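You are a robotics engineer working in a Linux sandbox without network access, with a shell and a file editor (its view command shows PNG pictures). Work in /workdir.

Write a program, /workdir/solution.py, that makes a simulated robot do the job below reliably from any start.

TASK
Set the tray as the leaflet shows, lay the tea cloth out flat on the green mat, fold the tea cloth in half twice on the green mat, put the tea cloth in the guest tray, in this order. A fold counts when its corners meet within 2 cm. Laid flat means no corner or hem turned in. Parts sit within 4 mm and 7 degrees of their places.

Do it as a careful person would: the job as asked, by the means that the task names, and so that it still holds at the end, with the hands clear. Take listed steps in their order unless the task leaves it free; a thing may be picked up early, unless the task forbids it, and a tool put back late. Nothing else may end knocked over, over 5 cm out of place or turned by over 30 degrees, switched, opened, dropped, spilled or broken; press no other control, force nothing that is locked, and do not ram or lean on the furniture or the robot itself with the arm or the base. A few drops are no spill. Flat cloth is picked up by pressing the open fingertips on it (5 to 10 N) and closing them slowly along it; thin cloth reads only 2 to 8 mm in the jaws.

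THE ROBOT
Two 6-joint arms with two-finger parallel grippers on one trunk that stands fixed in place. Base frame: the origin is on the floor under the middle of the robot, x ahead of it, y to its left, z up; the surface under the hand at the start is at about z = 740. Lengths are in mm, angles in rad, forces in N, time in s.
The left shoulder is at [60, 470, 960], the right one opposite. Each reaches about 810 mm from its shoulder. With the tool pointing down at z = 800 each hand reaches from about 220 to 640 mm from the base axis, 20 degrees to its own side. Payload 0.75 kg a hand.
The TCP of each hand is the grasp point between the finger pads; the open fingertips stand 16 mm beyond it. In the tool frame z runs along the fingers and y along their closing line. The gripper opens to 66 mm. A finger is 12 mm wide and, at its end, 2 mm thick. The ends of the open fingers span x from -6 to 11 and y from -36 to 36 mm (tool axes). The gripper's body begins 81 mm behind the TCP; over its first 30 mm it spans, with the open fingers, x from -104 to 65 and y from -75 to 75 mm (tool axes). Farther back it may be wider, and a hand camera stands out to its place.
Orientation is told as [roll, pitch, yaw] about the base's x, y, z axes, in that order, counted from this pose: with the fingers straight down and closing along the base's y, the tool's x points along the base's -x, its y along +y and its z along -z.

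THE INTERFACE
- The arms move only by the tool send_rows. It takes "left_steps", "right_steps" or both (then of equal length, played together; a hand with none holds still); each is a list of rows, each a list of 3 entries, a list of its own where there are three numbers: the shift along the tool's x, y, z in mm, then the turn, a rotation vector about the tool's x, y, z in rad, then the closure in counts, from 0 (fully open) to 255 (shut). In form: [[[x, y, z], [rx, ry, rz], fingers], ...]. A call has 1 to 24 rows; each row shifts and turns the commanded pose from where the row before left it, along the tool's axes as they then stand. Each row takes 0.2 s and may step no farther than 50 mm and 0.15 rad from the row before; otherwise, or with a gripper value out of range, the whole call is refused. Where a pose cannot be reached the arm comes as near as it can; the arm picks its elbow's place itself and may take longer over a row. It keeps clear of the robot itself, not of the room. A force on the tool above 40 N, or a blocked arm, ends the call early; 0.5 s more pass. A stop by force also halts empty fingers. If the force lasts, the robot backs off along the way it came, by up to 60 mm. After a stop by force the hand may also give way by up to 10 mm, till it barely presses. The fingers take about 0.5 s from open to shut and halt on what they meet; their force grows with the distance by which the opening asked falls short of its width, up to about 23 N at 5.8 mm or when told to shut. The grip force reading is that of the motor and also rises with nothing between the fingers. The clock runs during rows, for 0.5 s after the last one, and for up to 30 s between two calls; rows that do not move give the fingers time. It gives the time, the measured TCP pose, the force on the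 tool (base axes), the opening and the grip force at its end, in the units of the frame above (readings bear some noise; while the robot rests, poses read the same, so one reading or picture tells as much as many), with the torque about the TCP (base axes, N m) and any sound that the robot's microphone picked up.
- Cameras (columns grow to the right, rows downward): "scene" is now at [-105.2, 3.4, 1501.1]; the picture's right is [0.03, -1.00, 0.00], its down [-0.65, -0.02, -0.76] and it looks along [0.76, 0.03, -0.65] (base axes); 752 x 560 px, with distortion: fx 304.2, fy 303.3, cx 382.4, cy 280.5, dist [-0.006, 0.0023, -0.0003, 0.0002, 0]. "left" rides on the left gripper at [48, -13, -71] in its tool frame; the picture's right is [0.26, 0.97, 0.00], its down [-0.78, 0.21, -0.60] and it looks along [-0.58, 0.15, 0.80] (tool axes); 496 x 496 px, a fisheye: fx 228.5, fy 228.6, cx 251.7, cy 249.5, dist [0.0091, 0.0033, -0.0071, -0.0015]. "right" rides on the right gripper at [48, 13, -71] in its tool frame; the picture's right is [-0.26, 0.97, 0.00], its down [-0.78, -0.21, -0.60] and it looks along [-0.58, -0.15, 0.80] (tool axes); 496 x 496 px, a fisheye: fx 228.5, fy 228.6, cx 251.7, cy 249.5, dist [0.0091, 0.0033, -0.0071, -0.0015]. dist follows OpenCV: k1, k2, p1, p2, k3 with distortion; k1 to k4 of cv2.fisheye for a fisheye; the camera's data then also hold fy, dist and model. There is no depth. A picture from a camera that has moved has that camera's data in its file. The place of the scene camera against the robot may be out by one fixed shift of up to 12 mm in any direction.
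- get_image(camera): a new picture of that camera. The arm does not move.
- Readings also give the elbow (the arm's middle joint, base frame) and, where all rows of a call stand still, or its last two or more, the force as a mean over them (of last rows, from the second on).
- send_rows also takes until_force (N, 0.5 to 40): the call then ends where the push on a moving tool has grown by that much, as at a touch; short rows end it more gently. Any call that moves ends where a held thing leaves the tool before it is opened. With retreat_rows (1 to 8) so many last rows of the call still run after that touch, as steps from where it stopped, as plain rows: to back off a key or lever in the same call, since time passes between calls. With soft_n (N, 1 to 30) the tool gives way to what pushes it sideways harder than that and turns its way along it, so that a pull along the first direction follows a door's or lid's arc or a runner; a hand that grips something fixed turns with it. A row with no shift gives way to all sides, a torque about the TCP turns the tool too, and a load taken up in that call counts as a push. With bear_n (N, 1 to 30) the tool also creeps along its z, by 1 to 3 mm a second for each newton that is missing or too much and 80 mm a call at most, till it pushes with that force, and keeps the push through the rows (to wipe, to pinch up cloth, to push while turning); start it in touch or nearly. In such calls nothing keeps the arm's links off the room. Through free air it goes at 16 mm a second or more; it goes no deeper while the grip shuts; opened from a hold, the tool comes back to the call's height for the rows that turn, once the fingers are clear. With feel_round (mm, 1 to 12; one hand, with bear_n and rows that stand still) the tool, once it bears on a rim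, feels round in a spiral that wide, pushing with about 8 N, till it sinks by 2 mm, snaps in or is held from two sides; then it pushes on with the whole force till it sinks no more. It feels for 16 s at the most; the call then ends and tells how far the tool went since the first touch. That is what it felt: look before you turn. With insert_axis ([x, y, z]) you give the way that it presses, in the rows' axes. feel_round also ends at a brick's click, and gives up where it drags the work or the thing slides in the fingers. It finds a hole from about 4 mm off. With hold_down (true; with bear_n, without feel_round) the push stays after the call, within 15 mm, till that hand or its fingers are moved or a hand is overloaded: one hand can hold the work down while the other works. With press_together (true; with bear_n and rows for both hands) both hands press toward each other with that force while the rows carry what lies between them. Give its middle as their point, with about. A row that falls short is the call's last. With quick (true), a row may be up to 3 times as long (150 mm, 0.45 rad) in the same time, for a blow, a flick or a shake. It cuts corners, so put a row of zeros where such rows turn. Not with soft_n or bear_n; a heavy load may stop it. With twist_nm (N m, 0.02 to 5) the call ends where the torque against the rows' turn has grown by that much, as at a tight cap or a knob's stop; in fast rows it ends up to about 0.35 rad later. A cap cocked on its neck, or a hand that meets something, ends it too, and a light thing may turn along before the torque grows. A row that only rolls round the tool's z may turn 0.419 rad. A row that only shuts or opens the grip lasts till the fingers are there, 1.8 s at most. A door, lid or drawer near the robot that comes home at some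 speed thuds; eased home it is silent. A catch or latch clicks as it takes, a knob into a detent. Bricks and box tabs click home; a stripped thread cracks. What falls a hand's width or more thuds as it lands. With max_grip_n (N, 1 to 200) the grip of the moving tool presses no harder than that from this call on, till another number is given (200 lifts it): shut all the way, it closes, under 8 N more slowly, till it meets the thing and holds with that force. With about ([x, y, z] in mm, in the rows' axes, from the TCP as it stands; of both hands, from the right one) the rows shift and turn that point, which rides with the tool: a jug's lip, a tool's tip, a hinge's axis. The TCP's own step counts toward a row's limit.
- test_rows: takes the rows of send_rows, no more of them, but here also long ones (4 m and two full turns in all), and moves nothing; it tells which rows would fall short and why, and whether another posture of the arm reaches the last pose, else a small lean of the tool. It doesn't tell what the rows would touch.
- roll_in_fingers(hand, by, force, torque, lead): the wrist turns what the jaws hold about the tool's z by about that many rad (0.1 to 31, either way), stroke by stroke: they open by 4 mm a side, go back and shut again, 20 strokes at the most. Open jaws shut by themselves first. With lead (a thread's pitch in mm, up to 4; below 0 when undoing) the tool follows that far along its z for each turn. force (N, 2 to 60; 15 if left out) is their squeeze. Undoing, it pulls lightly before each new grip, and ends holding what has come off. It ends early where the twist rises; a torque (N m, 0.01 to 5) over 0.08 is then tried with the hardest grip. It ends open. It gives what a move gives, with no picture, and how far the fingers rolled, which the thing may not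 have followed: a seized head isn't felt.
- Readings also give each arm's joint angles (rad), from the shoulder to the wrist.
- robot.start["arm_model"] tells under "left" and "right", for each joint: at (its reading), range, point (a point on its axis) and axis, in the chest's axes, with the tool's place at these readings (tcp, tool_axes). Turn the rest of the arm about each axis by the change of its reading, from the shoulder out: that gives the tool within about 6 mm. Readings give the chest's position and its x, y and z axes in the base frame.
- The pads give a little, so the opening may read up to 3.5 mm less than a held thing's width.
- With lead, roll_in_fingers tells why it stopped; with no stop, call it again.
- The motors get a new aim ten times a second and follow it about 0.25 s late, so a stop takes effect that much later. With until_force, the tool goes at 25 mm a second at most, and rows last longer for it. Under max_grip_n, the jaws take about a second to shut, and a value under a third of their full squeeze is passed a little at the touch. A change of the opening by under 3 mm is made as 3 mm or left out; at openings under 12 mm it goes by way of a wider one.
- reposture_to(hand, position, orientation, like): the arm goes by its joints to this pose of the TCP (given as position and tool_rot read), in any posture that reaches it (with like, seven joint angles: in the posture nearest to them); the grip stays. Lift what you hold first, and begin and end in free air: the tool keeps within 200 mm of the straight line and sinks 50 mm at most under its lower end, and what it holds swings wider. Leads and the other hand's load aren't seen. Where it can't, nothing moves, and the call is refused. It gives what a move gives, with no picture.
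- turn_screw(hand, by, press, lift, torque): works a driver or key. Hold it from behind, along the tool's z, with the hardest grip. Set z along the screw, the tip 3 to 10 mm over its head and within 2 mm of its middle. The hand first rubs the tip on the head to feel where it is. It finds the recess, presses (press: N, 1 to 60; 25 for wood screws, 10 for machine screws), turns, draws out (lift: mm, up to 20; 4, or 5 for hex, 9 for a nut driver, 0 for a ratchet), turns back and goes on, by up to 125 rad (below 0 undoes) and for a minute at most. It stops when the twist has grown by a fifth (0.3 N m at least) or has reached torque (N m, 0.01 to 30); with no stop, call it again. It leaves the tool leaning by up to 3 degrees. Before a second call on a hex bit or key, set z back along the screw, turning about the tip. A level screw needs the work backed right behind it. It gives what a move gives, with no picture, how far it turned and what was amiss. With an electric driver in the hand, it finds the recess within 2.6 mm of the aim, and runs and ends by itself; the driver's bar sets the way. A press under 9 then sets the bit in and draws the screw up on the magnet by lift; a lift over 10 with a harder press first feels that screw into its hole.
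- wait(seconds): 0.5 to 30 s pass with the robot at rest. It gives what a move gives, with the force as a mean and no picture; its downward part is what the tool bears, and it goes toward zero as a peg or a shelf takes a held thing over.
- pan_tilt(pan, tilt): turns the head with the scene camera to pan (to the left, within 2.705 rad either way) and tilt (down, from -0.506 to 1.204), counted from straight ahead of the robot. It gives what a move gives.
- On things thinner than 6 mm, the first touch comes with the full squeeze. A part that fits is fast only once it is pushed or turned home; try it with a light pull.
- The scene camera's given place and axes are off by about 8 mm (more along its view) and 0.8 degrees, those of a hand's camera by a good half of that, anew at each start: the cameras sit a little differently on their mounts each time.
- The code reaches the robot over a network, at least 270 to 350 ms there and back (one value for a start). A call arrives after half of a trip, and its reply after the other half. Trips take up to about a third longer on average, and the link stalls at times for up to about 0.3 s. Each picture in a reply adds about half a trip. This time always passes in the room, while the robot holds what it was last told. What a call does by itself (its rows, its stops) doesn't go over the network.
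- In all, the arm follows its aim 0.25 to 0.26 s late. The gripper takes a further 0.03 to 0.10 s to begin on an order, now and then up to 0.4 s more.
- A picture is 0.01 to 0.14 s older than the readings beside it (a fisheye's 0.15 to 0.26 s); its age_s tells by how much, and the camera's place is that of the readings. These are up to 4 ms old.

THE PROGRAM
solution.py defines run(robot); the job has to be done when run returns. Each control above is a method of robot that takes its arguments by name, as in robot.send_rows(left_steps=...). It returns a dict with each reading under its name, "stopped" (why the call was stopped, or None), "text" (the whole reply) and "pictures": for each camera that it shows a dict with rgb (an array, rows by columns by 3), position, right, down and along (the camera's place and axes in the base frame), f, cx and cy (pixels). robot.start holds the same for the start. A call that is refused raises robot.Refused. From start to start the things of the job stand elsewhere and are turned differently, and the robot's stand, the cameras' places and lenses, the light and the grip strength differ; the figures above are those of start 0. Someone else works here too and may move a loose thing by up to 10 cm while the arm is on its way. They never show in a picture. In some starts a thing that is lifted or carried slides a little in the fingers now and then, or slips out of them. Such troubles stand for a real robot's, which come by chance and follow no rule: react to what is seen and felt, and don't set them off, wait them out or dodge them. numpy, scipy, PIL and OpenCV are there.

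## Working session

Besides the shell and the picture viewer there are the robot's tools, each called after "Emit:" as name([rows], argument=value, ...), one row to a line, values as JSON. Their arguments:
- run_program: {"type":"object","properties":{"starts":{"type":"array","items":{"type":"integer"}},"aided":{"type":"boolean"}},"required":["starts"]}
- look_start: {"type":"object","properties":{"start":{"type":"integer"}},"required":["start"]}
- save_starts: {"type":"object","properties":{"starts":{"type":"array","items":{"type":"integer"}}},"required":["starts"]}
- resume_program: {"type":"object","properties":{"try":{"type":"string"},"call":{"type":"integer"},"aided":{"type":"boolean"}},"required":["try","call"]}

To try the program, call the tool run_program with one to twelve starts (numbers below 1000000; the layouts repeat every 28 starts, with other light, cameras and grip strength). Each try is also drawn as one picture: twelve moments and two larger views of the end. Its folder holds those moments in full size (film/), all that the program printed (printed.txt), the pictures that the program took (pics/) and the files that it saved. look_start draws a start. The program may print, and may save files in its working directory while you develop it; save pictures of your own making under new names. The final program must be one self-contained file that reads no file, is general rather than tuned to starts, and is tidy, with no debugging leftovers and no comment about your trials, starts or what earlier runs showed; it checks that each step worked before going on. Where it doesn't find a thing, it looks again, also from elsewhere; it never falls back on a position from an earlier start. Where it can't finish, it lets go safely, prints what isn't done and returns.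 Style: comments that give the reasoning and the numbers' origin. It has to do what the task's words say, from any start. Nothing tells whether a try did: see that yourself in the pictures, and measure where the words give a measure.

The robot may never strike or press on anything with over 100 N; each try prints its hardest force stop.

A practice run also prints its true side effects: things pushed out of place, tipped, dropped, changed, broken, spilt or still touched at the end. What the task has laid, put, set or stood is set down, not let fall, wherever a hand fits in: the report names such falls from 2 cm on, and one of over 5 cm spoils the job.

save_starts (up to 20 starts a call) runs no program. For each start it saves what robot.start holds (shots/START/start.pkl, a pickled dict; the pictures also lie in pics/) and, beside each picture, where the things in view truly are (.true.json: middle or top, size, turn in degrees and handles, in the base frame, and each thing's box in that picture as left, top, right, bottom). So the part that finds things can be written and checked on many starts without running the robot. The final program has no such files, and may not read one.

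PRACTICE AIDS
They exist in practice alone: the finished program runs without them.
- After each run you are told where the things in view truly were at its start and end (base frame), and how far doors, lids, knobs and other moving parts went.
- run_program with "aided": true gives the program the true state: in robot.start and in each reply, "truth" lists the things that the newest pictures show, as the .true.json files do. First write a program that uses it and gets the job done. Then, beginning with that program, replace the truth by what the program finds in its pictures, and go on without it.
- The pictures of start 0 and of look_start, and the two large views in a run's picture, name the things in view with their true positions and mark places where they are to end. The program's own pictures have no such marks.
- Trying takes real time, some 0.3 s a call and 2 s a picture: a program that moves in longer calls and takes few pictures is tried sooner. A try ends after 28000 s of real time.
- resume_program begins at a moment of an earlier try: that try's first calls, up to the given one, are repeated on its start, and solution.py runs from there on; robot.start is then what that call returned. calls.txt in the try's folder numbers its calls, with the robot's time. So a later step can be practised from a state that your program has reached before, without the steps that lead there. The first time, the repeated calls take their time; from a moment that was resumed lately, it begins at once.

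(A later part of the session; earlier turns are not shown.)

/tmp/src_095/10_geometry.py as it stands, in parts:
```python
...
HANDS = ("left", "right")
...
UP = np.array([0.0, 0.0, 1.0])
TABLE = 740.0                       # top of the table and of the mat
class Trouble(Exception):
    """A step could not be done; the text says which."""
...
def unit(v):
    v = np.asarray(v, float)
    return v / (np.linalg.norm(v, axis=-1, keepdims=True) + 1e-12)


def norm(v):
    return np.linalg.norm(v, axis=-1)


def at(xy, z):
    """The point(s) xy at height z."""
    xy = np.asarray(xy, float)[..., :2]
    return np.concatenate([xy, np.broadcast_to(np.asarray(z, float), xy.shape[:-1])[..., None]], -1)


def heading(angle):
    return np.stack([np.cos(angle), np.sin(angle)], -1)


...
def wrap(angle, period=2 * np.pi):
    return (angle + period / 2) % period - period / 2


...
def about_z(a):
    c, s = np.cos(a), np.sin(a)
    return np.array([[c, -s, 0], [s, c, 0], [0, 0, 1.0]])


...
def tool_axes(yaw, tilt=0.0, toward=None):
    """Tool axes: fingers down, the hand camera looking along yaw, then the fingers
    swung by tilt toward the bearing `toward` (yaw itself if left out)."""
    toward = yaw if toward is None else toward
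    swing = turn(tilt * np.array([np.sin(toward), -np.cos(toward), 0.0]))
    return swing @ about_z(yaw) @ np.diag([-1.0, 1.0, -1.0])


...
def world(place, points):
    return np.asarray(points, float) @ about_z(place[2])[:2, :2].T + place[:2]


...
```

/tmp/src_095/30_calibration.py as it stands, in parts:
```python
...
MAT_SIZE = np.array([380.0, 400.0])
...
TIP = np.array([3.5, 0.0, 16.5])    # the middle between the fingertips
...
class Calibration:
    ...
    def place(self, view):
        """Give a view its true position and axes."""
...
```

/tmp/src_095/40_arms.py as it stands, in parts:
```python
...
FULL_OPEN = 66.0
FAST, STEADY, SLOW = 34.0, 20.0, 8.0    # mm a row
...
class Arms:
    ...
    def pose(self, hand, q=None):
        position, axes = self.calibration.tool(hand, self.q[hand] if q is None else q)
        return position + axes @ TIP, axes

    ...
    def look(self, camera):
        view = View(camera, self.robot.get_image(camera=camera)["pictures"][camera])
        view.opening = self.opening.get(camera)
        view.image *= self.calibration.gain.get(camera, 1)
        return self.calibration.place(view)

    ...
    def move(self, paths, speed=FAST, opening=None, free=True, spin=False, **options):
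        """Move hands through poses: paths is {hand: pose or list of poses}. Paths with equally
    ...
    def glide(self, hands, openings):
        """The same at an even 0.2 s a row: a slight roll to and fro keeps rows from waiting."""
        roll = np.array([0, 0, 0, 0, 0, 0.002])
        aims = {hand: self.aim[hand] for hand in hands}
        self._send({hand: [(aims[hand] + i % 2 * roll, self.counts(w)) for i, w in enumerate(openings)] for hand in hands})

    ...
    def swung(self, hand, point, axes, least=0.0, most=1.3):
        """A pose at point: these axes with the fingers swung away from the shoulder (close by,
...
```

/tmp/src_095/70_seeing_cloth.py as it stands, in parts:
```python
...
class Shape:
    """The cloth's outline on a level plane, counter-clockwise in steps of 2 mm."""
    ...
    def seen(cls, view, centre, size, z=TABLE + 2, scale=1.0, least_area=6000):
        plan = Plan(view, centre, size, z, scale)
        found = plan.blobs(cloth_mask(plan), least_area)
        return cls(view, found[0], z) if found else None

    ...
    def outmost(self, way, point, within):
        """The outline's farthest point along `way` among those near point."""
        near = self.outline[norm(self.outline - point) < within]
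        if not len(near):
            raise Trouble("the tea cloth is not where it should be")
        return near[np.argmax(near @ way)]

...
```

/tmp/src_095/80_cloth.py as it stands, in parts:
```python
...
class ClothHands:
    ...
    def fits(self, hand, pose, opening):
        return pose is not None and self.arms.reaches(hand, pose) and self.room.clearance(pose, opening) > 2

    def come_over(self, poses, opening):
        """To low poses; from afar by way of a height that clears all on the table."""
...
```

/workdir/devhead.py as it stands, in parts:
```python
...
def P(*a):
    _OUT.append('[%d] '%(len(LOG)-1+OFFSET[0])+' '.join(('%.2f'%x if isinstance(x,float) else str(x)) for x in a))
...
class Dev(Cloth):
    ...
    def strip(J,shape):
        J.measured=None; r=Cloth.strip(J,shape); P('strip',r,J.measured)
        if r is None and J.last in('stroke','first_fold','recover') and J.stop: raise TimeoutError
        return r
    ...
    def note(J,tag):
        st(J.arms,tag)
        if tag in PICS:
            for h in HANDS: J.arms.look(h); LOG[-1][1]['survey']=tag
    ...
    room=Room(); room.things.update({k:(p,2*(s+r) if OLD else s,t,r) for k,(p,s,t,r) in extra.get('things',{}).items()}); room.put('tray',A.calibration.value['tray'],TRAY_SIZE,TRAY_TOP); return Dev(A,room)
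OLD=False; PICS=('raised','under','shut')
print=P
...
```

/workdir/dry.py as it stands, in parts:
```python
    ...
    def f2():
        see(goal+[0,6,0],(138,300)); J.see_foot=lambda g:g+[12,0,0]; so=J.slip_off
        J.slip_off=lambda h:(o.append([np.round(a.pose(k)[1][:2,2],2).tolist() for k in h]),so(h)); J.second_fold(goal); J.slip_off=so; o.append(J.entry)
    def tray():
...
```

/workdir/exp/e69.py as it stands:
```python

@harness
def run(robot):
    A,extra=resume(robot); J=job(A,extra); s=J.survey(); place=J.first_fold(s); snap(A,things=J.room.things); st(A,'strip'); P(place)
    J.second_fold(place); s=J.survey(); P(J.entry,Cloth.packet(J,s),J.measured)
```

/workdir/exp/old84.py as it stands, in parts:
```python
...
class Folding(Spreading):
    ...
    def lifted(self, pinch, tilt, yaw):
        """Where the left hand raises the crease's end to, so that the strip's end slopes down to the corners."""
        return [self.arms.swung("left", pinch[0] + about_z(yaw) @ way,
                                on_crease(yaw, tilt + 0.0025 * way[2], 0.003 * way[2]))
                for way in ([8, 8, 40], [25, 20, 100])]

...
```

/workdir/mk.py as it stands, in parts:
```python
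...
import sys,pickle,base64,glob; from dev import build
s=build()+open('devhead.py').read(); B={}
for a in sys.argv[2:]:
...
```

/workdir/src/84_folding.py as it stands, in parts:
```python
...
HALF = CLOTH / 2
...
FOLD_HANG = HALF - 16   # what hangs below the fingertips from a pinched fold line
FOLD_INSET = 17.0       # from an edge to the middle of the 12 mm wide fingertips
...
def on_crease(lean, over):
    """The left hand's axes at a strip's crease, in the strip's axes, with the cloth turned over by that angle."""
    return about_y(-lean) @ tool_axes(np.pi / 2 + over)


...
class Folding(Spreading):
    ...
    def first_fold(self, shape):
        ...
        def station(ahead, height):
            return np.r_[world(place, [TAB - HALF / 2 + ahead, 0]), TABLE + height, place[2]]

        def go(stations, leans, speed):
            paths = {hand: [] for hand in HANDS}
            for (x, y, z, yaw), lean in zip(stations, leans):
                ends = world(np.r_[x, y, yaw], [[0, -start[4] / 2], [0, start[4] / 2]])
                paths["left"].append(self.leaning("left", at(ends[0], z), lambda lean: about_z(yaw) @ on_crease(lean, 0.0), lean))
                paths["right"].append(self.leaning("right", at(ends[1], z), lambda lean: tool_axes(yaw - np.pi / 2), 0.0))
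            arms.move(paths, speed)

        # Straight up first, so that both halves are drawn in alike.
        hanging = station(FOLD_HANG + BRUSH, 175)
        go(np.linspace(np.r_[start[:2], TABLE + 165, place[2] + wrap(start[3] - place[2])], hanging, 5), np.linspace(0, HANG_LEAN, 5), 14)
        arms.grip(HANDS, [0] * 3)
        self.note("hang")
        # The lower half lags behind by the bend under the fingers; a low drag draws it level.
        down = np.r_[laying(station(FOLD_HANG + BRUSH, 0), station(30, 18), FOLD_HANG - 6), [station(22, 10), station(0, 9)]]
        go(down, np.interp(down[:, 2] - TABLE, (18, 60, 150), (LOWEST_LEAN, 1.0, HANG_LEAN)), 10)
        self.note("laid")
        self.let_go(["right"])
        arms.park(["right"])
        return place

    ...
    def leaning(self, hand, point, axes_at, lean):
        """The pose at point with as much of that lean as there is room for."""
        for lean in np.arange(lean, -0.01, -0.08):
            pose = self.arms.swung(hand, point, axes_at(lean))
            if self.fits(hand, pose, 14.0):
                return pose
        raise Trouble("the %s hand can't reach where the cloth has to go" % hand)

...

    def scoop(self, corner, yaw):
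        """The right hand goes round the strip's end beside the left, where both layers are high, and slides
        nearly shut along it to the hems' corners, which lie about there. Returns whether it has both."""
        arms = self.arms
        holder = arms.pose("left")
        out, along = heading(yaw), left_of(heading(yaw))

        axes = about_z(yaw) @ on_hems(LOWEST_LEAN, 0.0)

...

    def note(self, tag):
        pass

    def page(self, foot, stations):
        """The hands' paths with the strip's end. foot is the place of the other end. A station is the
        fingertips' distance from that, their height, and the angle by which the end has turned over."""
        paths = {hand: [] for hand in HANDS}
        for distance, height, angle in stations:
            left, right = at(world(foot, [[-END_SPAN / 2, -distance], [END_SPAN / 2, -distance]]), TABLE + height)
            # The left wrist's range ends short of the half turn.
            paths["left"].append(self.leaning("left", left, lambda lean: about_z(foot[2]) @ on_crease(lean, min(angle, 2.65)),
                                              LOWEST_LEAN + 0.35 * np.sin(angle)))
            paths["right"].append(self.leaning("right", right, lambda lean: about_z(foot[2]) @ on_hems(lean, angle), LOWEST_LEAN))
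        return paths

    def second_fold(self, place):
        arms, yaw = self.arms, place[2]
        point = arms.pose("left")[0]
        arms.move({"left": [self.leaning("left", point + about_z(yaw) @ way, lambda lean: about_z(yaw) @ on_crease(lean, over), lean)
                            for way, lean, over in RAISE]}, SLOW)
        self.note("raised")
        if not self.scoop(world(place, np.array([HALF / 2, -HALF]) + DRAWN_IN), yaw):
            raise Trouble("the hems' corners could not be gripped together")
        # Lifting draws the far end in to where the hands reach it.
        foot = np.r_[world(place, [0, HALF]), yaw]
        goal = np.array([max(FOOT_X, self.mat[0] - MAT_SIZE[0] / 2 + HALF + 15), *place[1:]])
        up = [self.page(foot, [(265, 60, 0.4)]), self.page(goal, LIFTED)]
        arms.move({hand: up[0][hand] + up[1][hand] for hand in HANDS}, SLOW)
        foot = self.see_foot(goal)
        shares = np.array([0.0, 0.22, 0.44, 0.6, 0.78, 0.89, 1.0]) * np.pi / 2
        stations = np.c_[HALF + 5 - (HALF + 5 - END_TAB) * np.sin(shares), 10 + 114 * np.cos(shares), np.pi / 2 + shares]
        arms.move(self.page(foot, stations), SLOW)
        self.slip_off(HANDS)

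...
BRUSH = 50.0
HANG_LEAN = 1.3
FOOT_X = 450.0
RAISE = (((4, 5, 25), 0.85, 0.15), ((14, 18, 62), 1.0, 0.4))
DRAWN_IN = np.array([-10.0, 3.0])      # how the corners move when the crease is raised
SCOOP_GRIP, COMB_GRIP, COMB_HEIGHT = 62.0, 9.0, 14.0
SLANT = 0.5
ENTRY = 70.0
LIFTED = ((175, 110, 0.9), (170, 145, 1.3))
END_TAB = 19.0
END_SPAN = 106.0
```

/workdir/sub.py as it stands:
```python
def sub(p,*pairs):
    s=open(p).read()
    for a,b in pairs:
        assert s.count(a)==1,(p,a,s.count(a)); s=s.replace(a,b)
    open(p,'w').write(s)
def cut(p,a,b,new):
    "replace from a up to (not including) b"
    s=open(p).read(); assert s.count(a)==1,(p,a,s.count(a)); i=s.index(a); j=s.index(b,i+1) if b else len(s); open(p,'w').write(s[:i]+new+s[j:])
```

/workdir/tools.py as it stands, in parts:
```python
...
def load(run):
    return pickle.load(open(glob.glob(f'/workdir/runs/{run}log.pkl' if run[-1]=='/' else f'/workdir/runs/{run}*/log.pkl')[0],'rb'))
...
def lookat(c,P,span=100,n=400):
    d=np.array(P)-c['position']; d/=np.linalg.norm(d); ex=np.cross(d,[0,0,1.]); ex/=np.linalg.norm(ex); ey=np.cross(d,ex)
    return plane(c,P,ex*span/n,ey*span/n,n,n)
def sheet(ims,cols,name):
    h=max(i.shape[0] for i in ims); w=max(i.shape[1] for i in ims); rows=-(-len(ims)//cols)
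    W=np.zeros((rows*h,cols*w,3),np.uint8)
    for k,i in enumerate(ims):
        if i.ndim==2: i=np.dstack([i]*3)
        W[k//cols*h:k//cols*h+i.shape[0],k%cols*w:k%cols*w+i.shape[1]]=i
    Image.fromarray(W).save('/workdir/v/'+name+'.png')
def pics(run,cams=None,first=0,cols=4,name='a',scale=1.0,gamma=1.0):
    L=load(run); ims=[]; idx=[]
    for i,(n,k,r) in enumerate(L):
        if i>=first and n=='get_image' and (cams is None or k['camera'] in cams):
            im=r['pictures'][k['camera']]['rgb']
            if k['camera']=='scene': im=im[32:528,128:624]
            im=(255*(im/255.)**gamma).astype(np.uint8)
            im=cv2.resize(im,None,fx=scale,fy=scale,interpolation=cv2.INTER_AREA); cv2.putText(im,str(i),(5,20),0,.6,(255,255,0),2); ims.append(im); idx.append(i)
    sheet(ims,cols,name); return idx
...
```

Emit:
resume_program(try="085_start14", call=87, aided=true)

```text
start 14: the program ran to its end; ended at 332 s after 58 calls; force stops 0; side effects: gt cloth is still touched; picture: runs/097_start14/film.png
truly, at the start (base frame, mm): drip bowl middle [545.0, 394.0, 755.0], turned 175.0 degrees; tea mug middle [604.0, 204.0, 777.0], turned -75.0 degrees; tea infuser middle [726.0, 281.0, 764.0], turned 142.0 degrees; mug lid middle [609.0, 306.0, 754.0], turned -152.0 degrees; tea cloth middle [392.0, 307.0, 760.0], its own corners [[312.0, 383.0, 750.0], [327.0, 214.0, 749.0], [462.0, 222.0, 745.0], [467.0, 399.0, 745.0]], 32% lying open; green mat top [465.0, -70.0, 740.0], turned -90.0 degrees; tray top [413.0, -400.0, 746.0], turned -90.0 degrees; bamboo basket middle [394.0, 307.0, 755.0], turned -87.0 degrees
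truly, at the end (base frame, mm): drip bowl middle [545.0, 394.0, 755.0], turned 175.0 degrees; tea mug middle [604.0, 204.0, 777.0], turned -75.0 degrees; tea infuser middle [726.0, 281.0, 764.0], turned 142.0 degrees; tea cloth middle [461.0, -93.0, 757.0], its own corners [[343.0, -100.0, 750.0], [595.0, -146.0, 745.0], [605.0, -141.0, 741.0], [346.0, -88.0, 741.0]], 38% lying open; tray top [413.0, -400.0, 746.0], turned -90.0 degrees; guest tray middle [460.0, -400.0, 748.0], turned 180.0 degrees; bamboo basket middle [394.0, 307.0, 755.0], turned -87.0 degrees; guest tray leaflet middle [794.0, -75.0, 873.0], turned -93.0 degrees
```

```bash
cd /workdir; d=$(ls -d runs/097*); cat $d/out.txt | cut -c1-260; python3 - <<'E'
from tools import *
L=load('097_start14/'); ims={'scene':[],'left':[],'right':[]}
for i,(n,k,r) in enumerate(L):
    if n=='get_image' and k.get('survey','')[:1]=='z':
        c=r['pictures'][k['camera']]
        im=lookat(c,np.array([400,-110,790.]),260,330) if k['camera']=='scene' else cv2.resize(c['rgb'][100:300,160:360] if k['camera']=='left' else c['rgb'][60:460,60:460],(330,330),interpolation=cv2.INTER_CUBIC)
        im=(255*(im/255.)**.6).astype(np.uint8).copy(); cv2.putText(im,k['survey'],(3,14),0,.5,(255,255,0),1); ims[k['camera']].append(im)
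sheet(ims['scene']+ims['right']+ims['left'],6,'a')
E
```

```text
[87] RESUME 085_start14:87
[89] SURVEY in t 205 area 0.96 lack 0.8 1.00 749.00 [[301, 99, 741], [310, -199, 741], [601, -196, 744], [601, 100, 743]] [298, 296, 300, 291, 421, 417]
[89] SNAP
[89] > first_fold
[93] aim off [2.4, -2.4]
[96] press ('l', 'x -1.4 y -0.1 z 0.8 roll 0.3 tilt 0 F 9 up -4') ('r', 'x 1.3 y -1.3 z 1.6 roll -0.1 tilt 0 F 8 up -2')
[99] pinched [2.3, 2.3]
[111] SNAP
[112] strip tips [[345, -41, 749], [289, -639, 987]] w [2.3, 32.2] C [[326, -172, 741], [623, -153, 746], [634, -149, 741], [336, -174, 741]] [298, 299, 10, 12] 768.00
[116] z85 tips [[364, -77, 836], [305, -165, 800]] w [2.3, 66.0] C [[320, -158, 741], [619, -151, 745], [629, -147, 741], [329, -161, 741]] [299, 300, 9, 11] 846.00
[118] 67.77
[121] z110 tips [[372, -94, 859], [305, -164, 800]] w [2.3, 66.0] C [[316, -149, 753], [615, -149, 745], [625, -144, 741], [327, -147, 746]] [299, 298, 11, 11] 869.00
[123] 65.56
[126] z135 tips [[381, -112, 885], [305, -164, 800]] w [2.3, 66.0] C [[323, -129, 775], [605, -146, 745], [615, -140, 741], [358, -98, 754]] [283, 260, 47, 12] 895.00
[128] 53.79
[131] z160 tips [[396, -113, 909], [305, -163, 800]] w [2.3, 66.0] C [[331, -119, 806], [595, -146, 745], [605, -140, 741], [358, -90, 782]] [265, 252, 40, 12] 920.00
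[133] 63.40
[137] z150 tips [[434, -80, 900], [305, -163, 800]] w [2.3, 66.0] C [[370, -73, 813], [594, -146, 745], [604, -141, 741], [365, -77, 787]] [236, 247, 6, 11] 918.00
[139] 100.00
[143] z75 tips [[364, -61, 822], [305, -163, 799]] w [2.3, 66.0] C [[342, -100, 750], [594, -146, 745], [604, -141, 741], [345, -88, 741]] [256, 264, 12, 11] 832.00
[145] 65.53
[145] real 284.94
```

View /workdir/v/a.png

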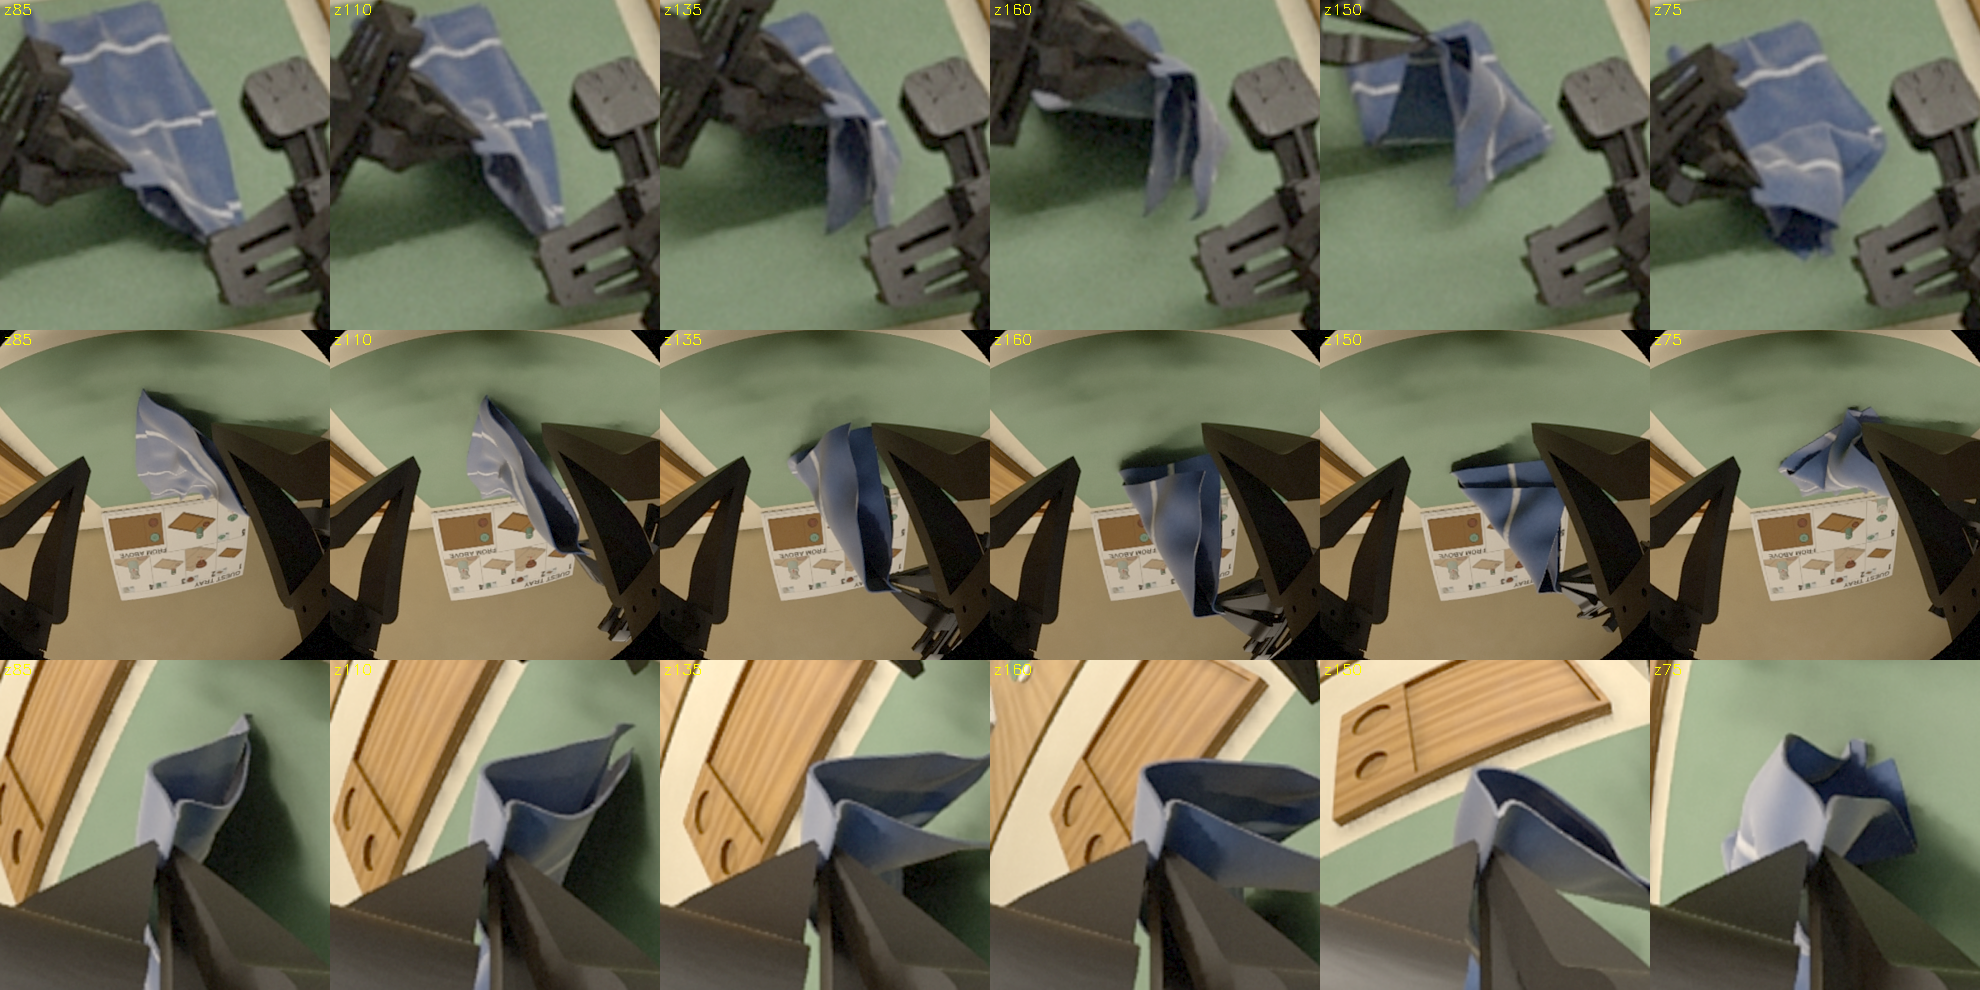

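```bash
cd /workdir
python3 - <<'E'
from sub import *
f='src/84_folding.py'
cut(f,'    def scoop(self','    def note(self','''    def take_corners(self, place):
        """The left hand raises the crease's end over the strip. The end's edge then stands as a straight
        spike on the hems' corners, and the right hand shuts sideways on both of them."""
        arms, axes = self.arms, about_z(place[2])
        point = arms.pose("left")[0]
        arms.move({"left": [self.leaning("left", point + axes @ way, lambda lean: axes @ on_crease(lean, over), lean)
                            for way, lean, over in RAISE]}, SLOW)
        self.note("raised")
        tip = world(place, np.array([HALF / 2, -HALF]) + DRAWN_IN)
        axes = tool_axes(place[2] + np.pi / 2 + SPIKE_YAW, SPIKE_TILT)
        self.come_over({"right": arms.swung("right", at(tip, TABLE + 60) + about_z(place[2]) @ [15, -15, 0], axes)}, FULL_OPEN)
        arms.grip(["right"], [FULL_OPEN])
        near = Shape.seen(arms.look("right"), tip, 160.0, TABLE + 4, 0.5, 500)
        if near is None:
            raise Trouble("the hems' corners are not to be seen")
        tip = at(near.outmost(heading(place[2] - 1.0), tip, 50), TABLE + 4)
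        self.tip = tip
        along = about_z(place[2])[:, 1]
        edge = unit(arms.pose("left")[0] - FOLD_INSET * along - tip)
        grip = tip + SPIKE_GRIP[0] * edge + SPIKE_GRIP[1] * along
        path = [arms.swung("right", grip - back * along + rise * UP, axes) for back, rise in ((42, 14), (36, 2), (0, 0))]
        if not all(self.fits("right", pose, FULL_OPEN) for pose in path):
            raise Trouble("there is no room to grip the hems' corners")
        arms.move({"right": path}, SLOW)
        self.note("under")
        arms.glide(["right"], np.linspace(FULL_OPEN, 14, 6)[1:])
        arms.grip(["right"], [0, 0])
        self.note("shut")
        return arms.opening["right"] > 2.05        # one layer alone reads under 2 mm

''')
cut(f,'''        point = arms.pose("left")[0]
        arms.move({"left": [self.leaning("left", point + about_z(yaw)''','''            raise Trouble("the hems' corners could not be gripped''','''        if not self.take_corners(place):
''')
sub(f,('def page(self, foot, stations)','def page(self, foot, span, stations)'),
('[[-END_SPAN / 2, -distance], [END_SPAN / 2, -distance]]','[[HEMS_INSET - span, -distance], [HEMS_INSET, -distance]]'),
('''        foot = np.r_[world(place, [0, HALF]), yaw]
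        goal = np.array([max(FOOT_X, self.mat[0] - MAT_SIZE[0] / 2 + HALF + 15), *place[1:]])
        up = [self.page(foot, [(265, 60, 0.4)]), self.page(goal, LIFTED)]
''','''        span = norm(arms.pose("left")[0] - arms.pose("right")[0]) - 2
        foot = np.r_[world(place, [0, HALF]), yaw]
        goal = np.array([max(FOOT_X, self.mat[0] - MAT_SIZE[0] / 2 + HALF + 15), *place[1:]])
        up = [self.page(foot, span, [(270, 80, 0.5)]), self.page(goal, span, LIFTED)]
'''),('self.page(foot, stations)','self.page(foot, span, stations)'),
('END_SPAN = 106.0','HEMS_INSET = 55.0\nSPIKE_YAW, SPIKE_TILT, SPIKE_GRIP = 0.25, 0.7, (19.0, 20.0)\nPRE_X = 310.0'),
('RAISE = (((4, 5, 25), 0.85, 0.15), ((14, 18, 62), 1.0, 0.4))','RAISE = (((8, 6, 40), 0.85, 0.1), ((47, 25, 100), 1.0, 0.2))'),
('DRAWN_IN = np.array([-10.0, 3.0])','DRAWN_IN = np.array([-20.0, -3.0])'),
('SCOOP_GRIP, COMB_GRIP, COMB_HEIGHT = 62.0, 9.0, 14.0\n',''),('ENTRY = 70.0\n',''),
('def go(stations, leans, speed):','def go(stations, leans, speed, far_lean=0.0):'),
('lambda lean: tool_axes(yaw - np.pi / 2), 0.0))','lambda lean: about_z(yaw) @ on_crease(lean, np.pi), far_lean))'),
('''        hanging = station(FOLD_HANG + BRUSH, 175)
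        go(np.linspace(np.r_[start[:2], TABLE + 165, place[2] + wrap(start[3] - place[2])], hanging, 5), np.linspace(0, HANG_LEAN, 5), 14)
''','''        lifted = np.r_[start[:2], TABLE + 165, place[2] + wrap(start[3] - place[2])]
        go([lifted], [0.0], 14)
        if PRE_X:
            lifted[[0, 2]] = PRE_X, TABLE + 175
            go([lifted], [HANG_LEAN], STEADY, HANG_LEAN)
            arms.grip(HANDS, [0] * 3)
            self.note("pre")
        go(np.linspace(lifted, station(FOLD_HANG + BRUSH, 175), 5)[1:], [HANG_LEAN] * 4, STEADY)
'''),
('''        self.note("hang")
''',''),('''        self.note("laid")
''',''),
)
sub('dry.py',("; o.append(J.entry)",""))
sub('exp/e69.py',("P(J.entry,","P(J.tip,"))
sub('devhead.py',("PICS=('raised','under','shut')","PICS=('under','shut')"))
E
python3 dry.py '(14,9,8,7,15)'
```

```text
14 [465. -70.] 400 -100.0 [[[0.01, -0.67], [0.43, 0.34]], [[-0.0, -0.66], [-0.57, 0.33]]]
9 [465.  30.] 394 -85.0 [[[0.01, -0.67], [0.49, 0.4]], [[-0.0, -0.66], [-0.56, 0.35]]]
8 [465. -70.] 326 -104.0 [[[0.0, -0.54], [0.45, 0.35]], [[0.07, -0.26], [-0.57, 0.33]]]
7 [515. -70.] 400 -100.0 [[[0.01, -0.67], [0.43, 0.34]], [[0.01, -0.68], [-0.44, 0.43]]]
15 [ 415. -120.] 400 -100.0 [[[0.01, -0.67], [0.43, 0.34]], [[-0.0, -0.66], [-0.57, 0.33]]]
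```

```bash
cd /workdir && wc -l src/*.py && cat src/84_folding.py
```

```text
   155 src/10_geometry.py
   162 src/20_pictures.py
   194 src/30_calibration.py
   325 src/40_arms.py
   114 src/50_room.py
   126 src/60_seeing_parts.py
   320 src/65_setting.py
   137 src/70_seeing_cloth.py
   264 src/80_cloth.py
   278 src/82_spreading.py
   223 src/84_folding.py
    78 src/86_cloth.py
  2376 total


# ----------------------------------------------------------------- folding
# A strip's or a packet's place has its x from the first crease to the hems. The crease
# lies toward the robot, so the strip runs from right to left.

HALF = CLOTH / 2
LOWEST_LEAN = 0.73      # leaning further, a gripper's body would meet the table
FOLD_GRIP = 49.0        # the cloth buckles in steps of a sixth of 100 mm; this takes three of them
FOLD_HANG = HALF - 16   # what hangs below the fingertips from a pinched fold line
FOLD_INSET = 17.0       # from an edge to the middle of the 12 mm wide fingertips
STRIP = np.array([HALF, CLOTH])


def outline_of(place, size):
    """Points round a rectangle."""
    corners = rectangle(place, size)
    return np.linspace(corners, np.roll(corners, -1, 0), 6, endpoint=False).reshape(-1, 2)


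def on_crease(lean, over):
    """The left hand's axes at a strip's crease, in the strip's axes, with the cloth turned over by that angle."""
    return about_y(-lean) @ tool_axes(np.pi / 2 + over)


def on_hems(lean, over):
    """The same for the right hand at the strip's end, slanted toward the crease."""
    lean = np.pi / 2 - (np.pi / 2 - lean) * np.cos(over)    # it stays above the cloth, whichever face is up
    return turn([-over, 0, 0]) @ tool_axes(SLANT + np.pi, lean, SLANT + np.pi / 2)


class Folding(Spreading):

    # ---- the first fold
    # Carried corner to corner, so stiff a cloth buckles into a Z. So the hands pinch the fold line
    # itself and lift it: both halves then hang side by side, equally long, and are laid down together.

    def fold_line(self, tips):
        """The pinches at the middles of the two side hems, whose ends are tips[hand], near one first."""
        poses = {}
        for hand, (near, far) in tips.items():
            inward = left_of(unit(far - near)) * -SIDE[hand]
            poses[hand] = self.touching(hand, (near + far) / 2 + FOLD_INSET * inward, bearing(inward), FOLD_GRIP)
        if not all(poses.values()):
            raise Trouble("there is no room to pinch the fold line")
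        return poses

    def see_tips(self, tips, within):
        """Those corners anew, from each hand's own camera."""
        seen = {}
        for hand, ends in tips.items():
            shape = Shape.seen(self.arms.look(hand), ends.mean(0), 420.0, scale=0.7)
            corners = [shape and shape.nearest(end, within) for end in ends]
            if not all(corners):
                raise Trouble("a corner of the tea cloth is not where it was")
            seen[hand] = shape, np.array([corner.tip for corner in corners])
        return seen

    def first_fold(self, shape):
        arms = self.arms
        tips = np.array([corner.tip for corner in shape.square()])
        tips = {"left": tips[[3, 2]], "right": tips[[0, 1]]}
        self.come_over({hand: arms.swung(hand, point + 120 * UP, axes) for hand, (point, axes) in self.fold_line(tips).items()}, FULL_OPEN)
        arms.grip(HANDS, [FULL_OPEN])
        seen = self.see_tips(tips, 20)
        poses = self.fold_line({hand: ends for hand, (_, ends) in seen.items()})
        for hand, (point, axes) in poses.items():      # the hem is seldom quite straight
            inward = heading(yaw_of(axes))
            poses[hand] = point + at((seen[hand][0].inside(point[:2], inward, FOLD_INSET) - point[:2]), 0.0), axes
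        # A pinch that has taken one step of the cloth too many reads over 8 mm, and its fold would miss.
        if self.pinch(poses, FOLD_GRIP, within=1.8) or max(arms.opening.values()) > 5:
            self.unpinch(HANDS, FOLD_GRIP)
            raise Trouble("the fold line could not be pinched evenly")
        start = Pair(arms, self.room, poses).start
        start[3] -= 1.5 * np.pi
        place = self.strip_place()

        def station(ahead, height):
            return np.r_[world(place, [TAB - HALF / 2 + ahead, 0]), TABLE + height, place[2]]

        def go(stations, leans, speed, far_lean=0.0):
            paths = {hand: [] for hand in HANDS}
            for (x, y, z, yaw), lean in zip(stations, leans):
                ends = world(np.r_[x, y, yaw], [[0, -start[4] / 2], [0, start[4] / 2]])
                paths["left"].append(self.leaning("left", at(ends[0], z), lambda lean: about_z(yaw) @ on_crease(lean, 0.0), lean))
                paths["right"].append(self.leaning("right", at(ends[1], z), lambda lean: about_z(yaw) @ on_crease(lean, np.pi), far_lean))
            arms.move(paths, speed)

        # Straight up first, so that both halves are drawn in alike.
        lifted = np.r_[start[:2], TABLE + 165, place[2] + wrap(start[3] - place[2])]
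        go([lifted], [0.0], 14)
        if PRE_X:
            lifted[[0, 2]] = PRE_X, TABLE + 175
            go([lifted], [HANG_LEAN], STEADY, HANG_LEAN)
            arms.grip(HANDS, [0] * 3)
            self.note("pre")
        go(np.linspace(lifted, station(FOLD_HANG + BRUSH, 175), 5)[1:], [HANG_LEAN] * 4, STEADY)
        arms.grip(HANDS, [0] * 3)
        # The lower half lags behind by the bend under the fingers; a low drag draws it level.
        down = np.r_[laying(station(FOLD_HANG + BRUSH, 0), station(30, 18), FOLD_HANG - 6), [station(22, 10), station(0, 9)]]
        go(down, np.interp(down[:, 2] - TABLE, (18, 60, 150), (LOWEST_LEAN, 1.0, HANG_LEAN)), 10)
        self.let_go(["right"])
        arms.park(["right"])
        return place

    def strip_place(self):
        """Where the strip is laid: pointing at the robot, with its hems toward the tray."""
        low, high = self.free_width()
        return np.array([TURNED_X, max(min(-100.0, high - 160), low + 85), -np.pi / 2])

    def leaning(self, hand, point, axes_at, lean):
        """The pose at point with as much of that lean as there is room for."""
        for lean in np.arange(lean, -0.01, -0.08):
            pose = self.arms.swung(hand, point, axes_at(lean))
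            if self.fits(hand, pose, 14.0):
                return pose
        raise Trouble("the %s hand can't reach where the cloth has to go" % hand)

    def strip(self, shape):
        """The place of a cloth that lies neatly folded once; else None."""
        place = shape.place + [0, 0, 0 if shape.size[0] < shape.size[1] else -np.pi / 2]
        place[2] = wrap(place[2] + np.pi / 4, np.pi) - np.pi / 4
        corners = [shape.nearest(point, 25) for point in rectangle(place, STRIP)]
        if not all(corners):
            return None
        # Hems that miss each other by 20 mm make the strip 20 mm longer or 10 mm wider.
        tips = local(place, [corner.tip for corner in corners])
        widths, lengths = tips[[1, 2], 0] - tips[[0, 3], 0], tips[[3, 2], 1] - tips[[0, 1], 1]
        self.measured = widths, lengths
        return place if (abs(widths - 149) < 13).all() and (abs(lengths - 300) < 17).all() else None

    # ---- the second fold
    # Two layers that hang free splay apart, and a pinch from above often misses the lower one. So the
    # strip is turned to point at the robot; the hands take its near end by the faces and turn it over
    # like a page, while the far end stays on the mat.

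    def take_corners(self, place):
        """The left hand raises the crease's end over the strip. The end's edge then stands as a straight
        spike on the hems' corners, and the right hand shuts sideways on both of them."""
        arms, axes = self.arms, about_z(place[2])
        point = arms.pose("left")[0]
        arms.move({"left": [self.leaning("left", point + axes @ way, lambda lean: axes @ on_crease(lean, over), lean)
                            for way, lean, over in RAISE]}, SLOW)
        self.note("raised")
        tip = world(place, np.array([HALF / 2, -HALF]) + DRAWN_IN)
        axes = tool_axes(place[2] + np.pi / 2 + SPIKE_YAW, SPIKE_TILT)
        self.come_over({"right": arms.swung("right", at(tip, TABLE + 60) + about_z(place[2]) @ [15, -15, 0], axes)}, FULL_OPEN)
        arms.grip(["right"], [FULL_OPEN])
        near = Shape.seen(arms.look("right"), tip, 160.0, TABLE + 4, 0.5, 500)
        if near is None:
            raise Trouble("the hems' corners are not to be seen")
        tip = at(near.outmost(heading(place[2] - 1.0), tip, 50), TABLE + 4)
        self.tip = tip
        along = about_z(place[2])[:, 1]
        edge = unit(arms.pose("left")[0] - FOLD_INSET * along - tip)
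        grip = tip + SPIKE_GRIP[0] * edge + SPIKE_GRIP[1] * along
        path = [arms.swung("right", grip - back * along + rise * UP, axes) for back, rise in ((42, 14), (36, 2), (0, 0))]
        if not all(self.fits("right", pose, FULL_OPEN) for pose in path):
            raise Trouble("there is no room to grip the hems' corners")
        arms.move({"right": path}, SLOW)
        self.note("under")
        arms.glide(["right"], np.linspace(FULL_OPEN, 14, 6)[1:])
        arms.grip(["right"], [0, 0])
        self.note("shut")
        return arms.opening["right"] > 2.05        # one layer alone reads under 2 mm

    def note(self, tag):
        pass

    def page(self, foot, span, stations):
        """The hands' paths with the strip's end. foot is the place of the other end. A station is the
        fingertips' distance from that, their height, and the angle by which the end has turned over."""
        paths = {hand: [] for hand in HANDS}
        for distance, height, angle in stations:
            left, right = at(world(foot, [[HEMS_INSET - span, -distance], [HEMS_INSET, -distance]]), TABLE + height)
            # The left wrist's range ends short of the half turn.
            paths["left"].append(self.leaning("left", left, lambda lean: about_z(foot[2]) @ on_crease(lean, min(angle, 2.65)),
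                                              LOWEST_LEAN + 0.35 * np.sin(angle)))
            paths["right"].append(self.leaning("right", right, lambda lean: about_z(foot[2]) @ on_hems(lean, angle), LOWEST_LEAN))
        return paths

    def second_fold(self, place):
        arms, yaw = self.arms, place[2]
        if not self.take_corners(place):
            raise Trouble("the hems' corners could not be gripped together")
        # Lifting draws the far end in to where the hands reach it.
        span = norm(arms.pose("left")[0] - arms.pose("right")[0]) - 2
        foot = np.r_[world(place, [0, HALF]), yaw]
        goal = np.array([max(FOOT_X, self.mat[0] - MAT_SIZE[0] / 2 + HALF + 15), *place[1:]])
        up = [self.page(foot, span, [(270, 80, 0.5)]), self.page(goal, span, LIFTED)]
        arms.move({hand: up[0][hand] + up[1][hand] for hand in HANDS}, SLOW)
        foot = self.see_foot(goal)
        shares = np.array([0.0, 0.22, 0.44, 0.6, 0.78, 0.89, 1.0]) * np.pi / 2
        stations = np.c_[HALF + 5 - (HALF + 5 - END_TAB) * np.sin(shares), 10 + 114 * np.cos(shares), np.pi / 2 + shares]
        arms.move(self.page(foot, span, stations), SLOW)
        self.slip_off(HANDS)

    def see_foot(self, foot):
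        """The place of the strip's far end, which lies about at foot."""
        self.arms.grip(HANDS, [0])
        shape = Shape.seen(self.arms.look("scene"), foot[:2], 320.0, least_area=3000)
        if shape is None:
            raise Trouble("the strip's far end is not to be seen")
        out, along = heading(foot[2]), left_of(heading(foot[2]))
        crease, hems = (shape.outmost(s * out + along, world(foot, [s * HALF / 2, 0]), 80) for s in (-1, 1))
        if abs(norm(hems - crease) - HALF) > 30:
            raise Trouble("the strip's far end does not lie flat")
        return np.r_[(hems + crease) / 2, bearing(hems - crease)]


TURNED_X = 475.0
TAB = 16.0
BRUSH = 50.0
HANG_LEAN = 1.3
FOOT_X = 450.0
RAISE = (((8, 6, 40), 0.85, 0.1), ((47, 25, 100), 1.0, 0.2))
DRAWN_IN = np.array([-20.0, -3.0])      # how the corners move when the crease is raised
SLANT = 0.5
LIFTED = ((175, 110, 0.9), (170, 145, 1.3))
END_TAB = 19.0
HEMS_INSET = 55.0
SPIKE_YAW, SPIKE_TILT, SPIKE_GRIP = 0.25, 0.7, (19.0, 20.0)
PRE_X = 310.0
```

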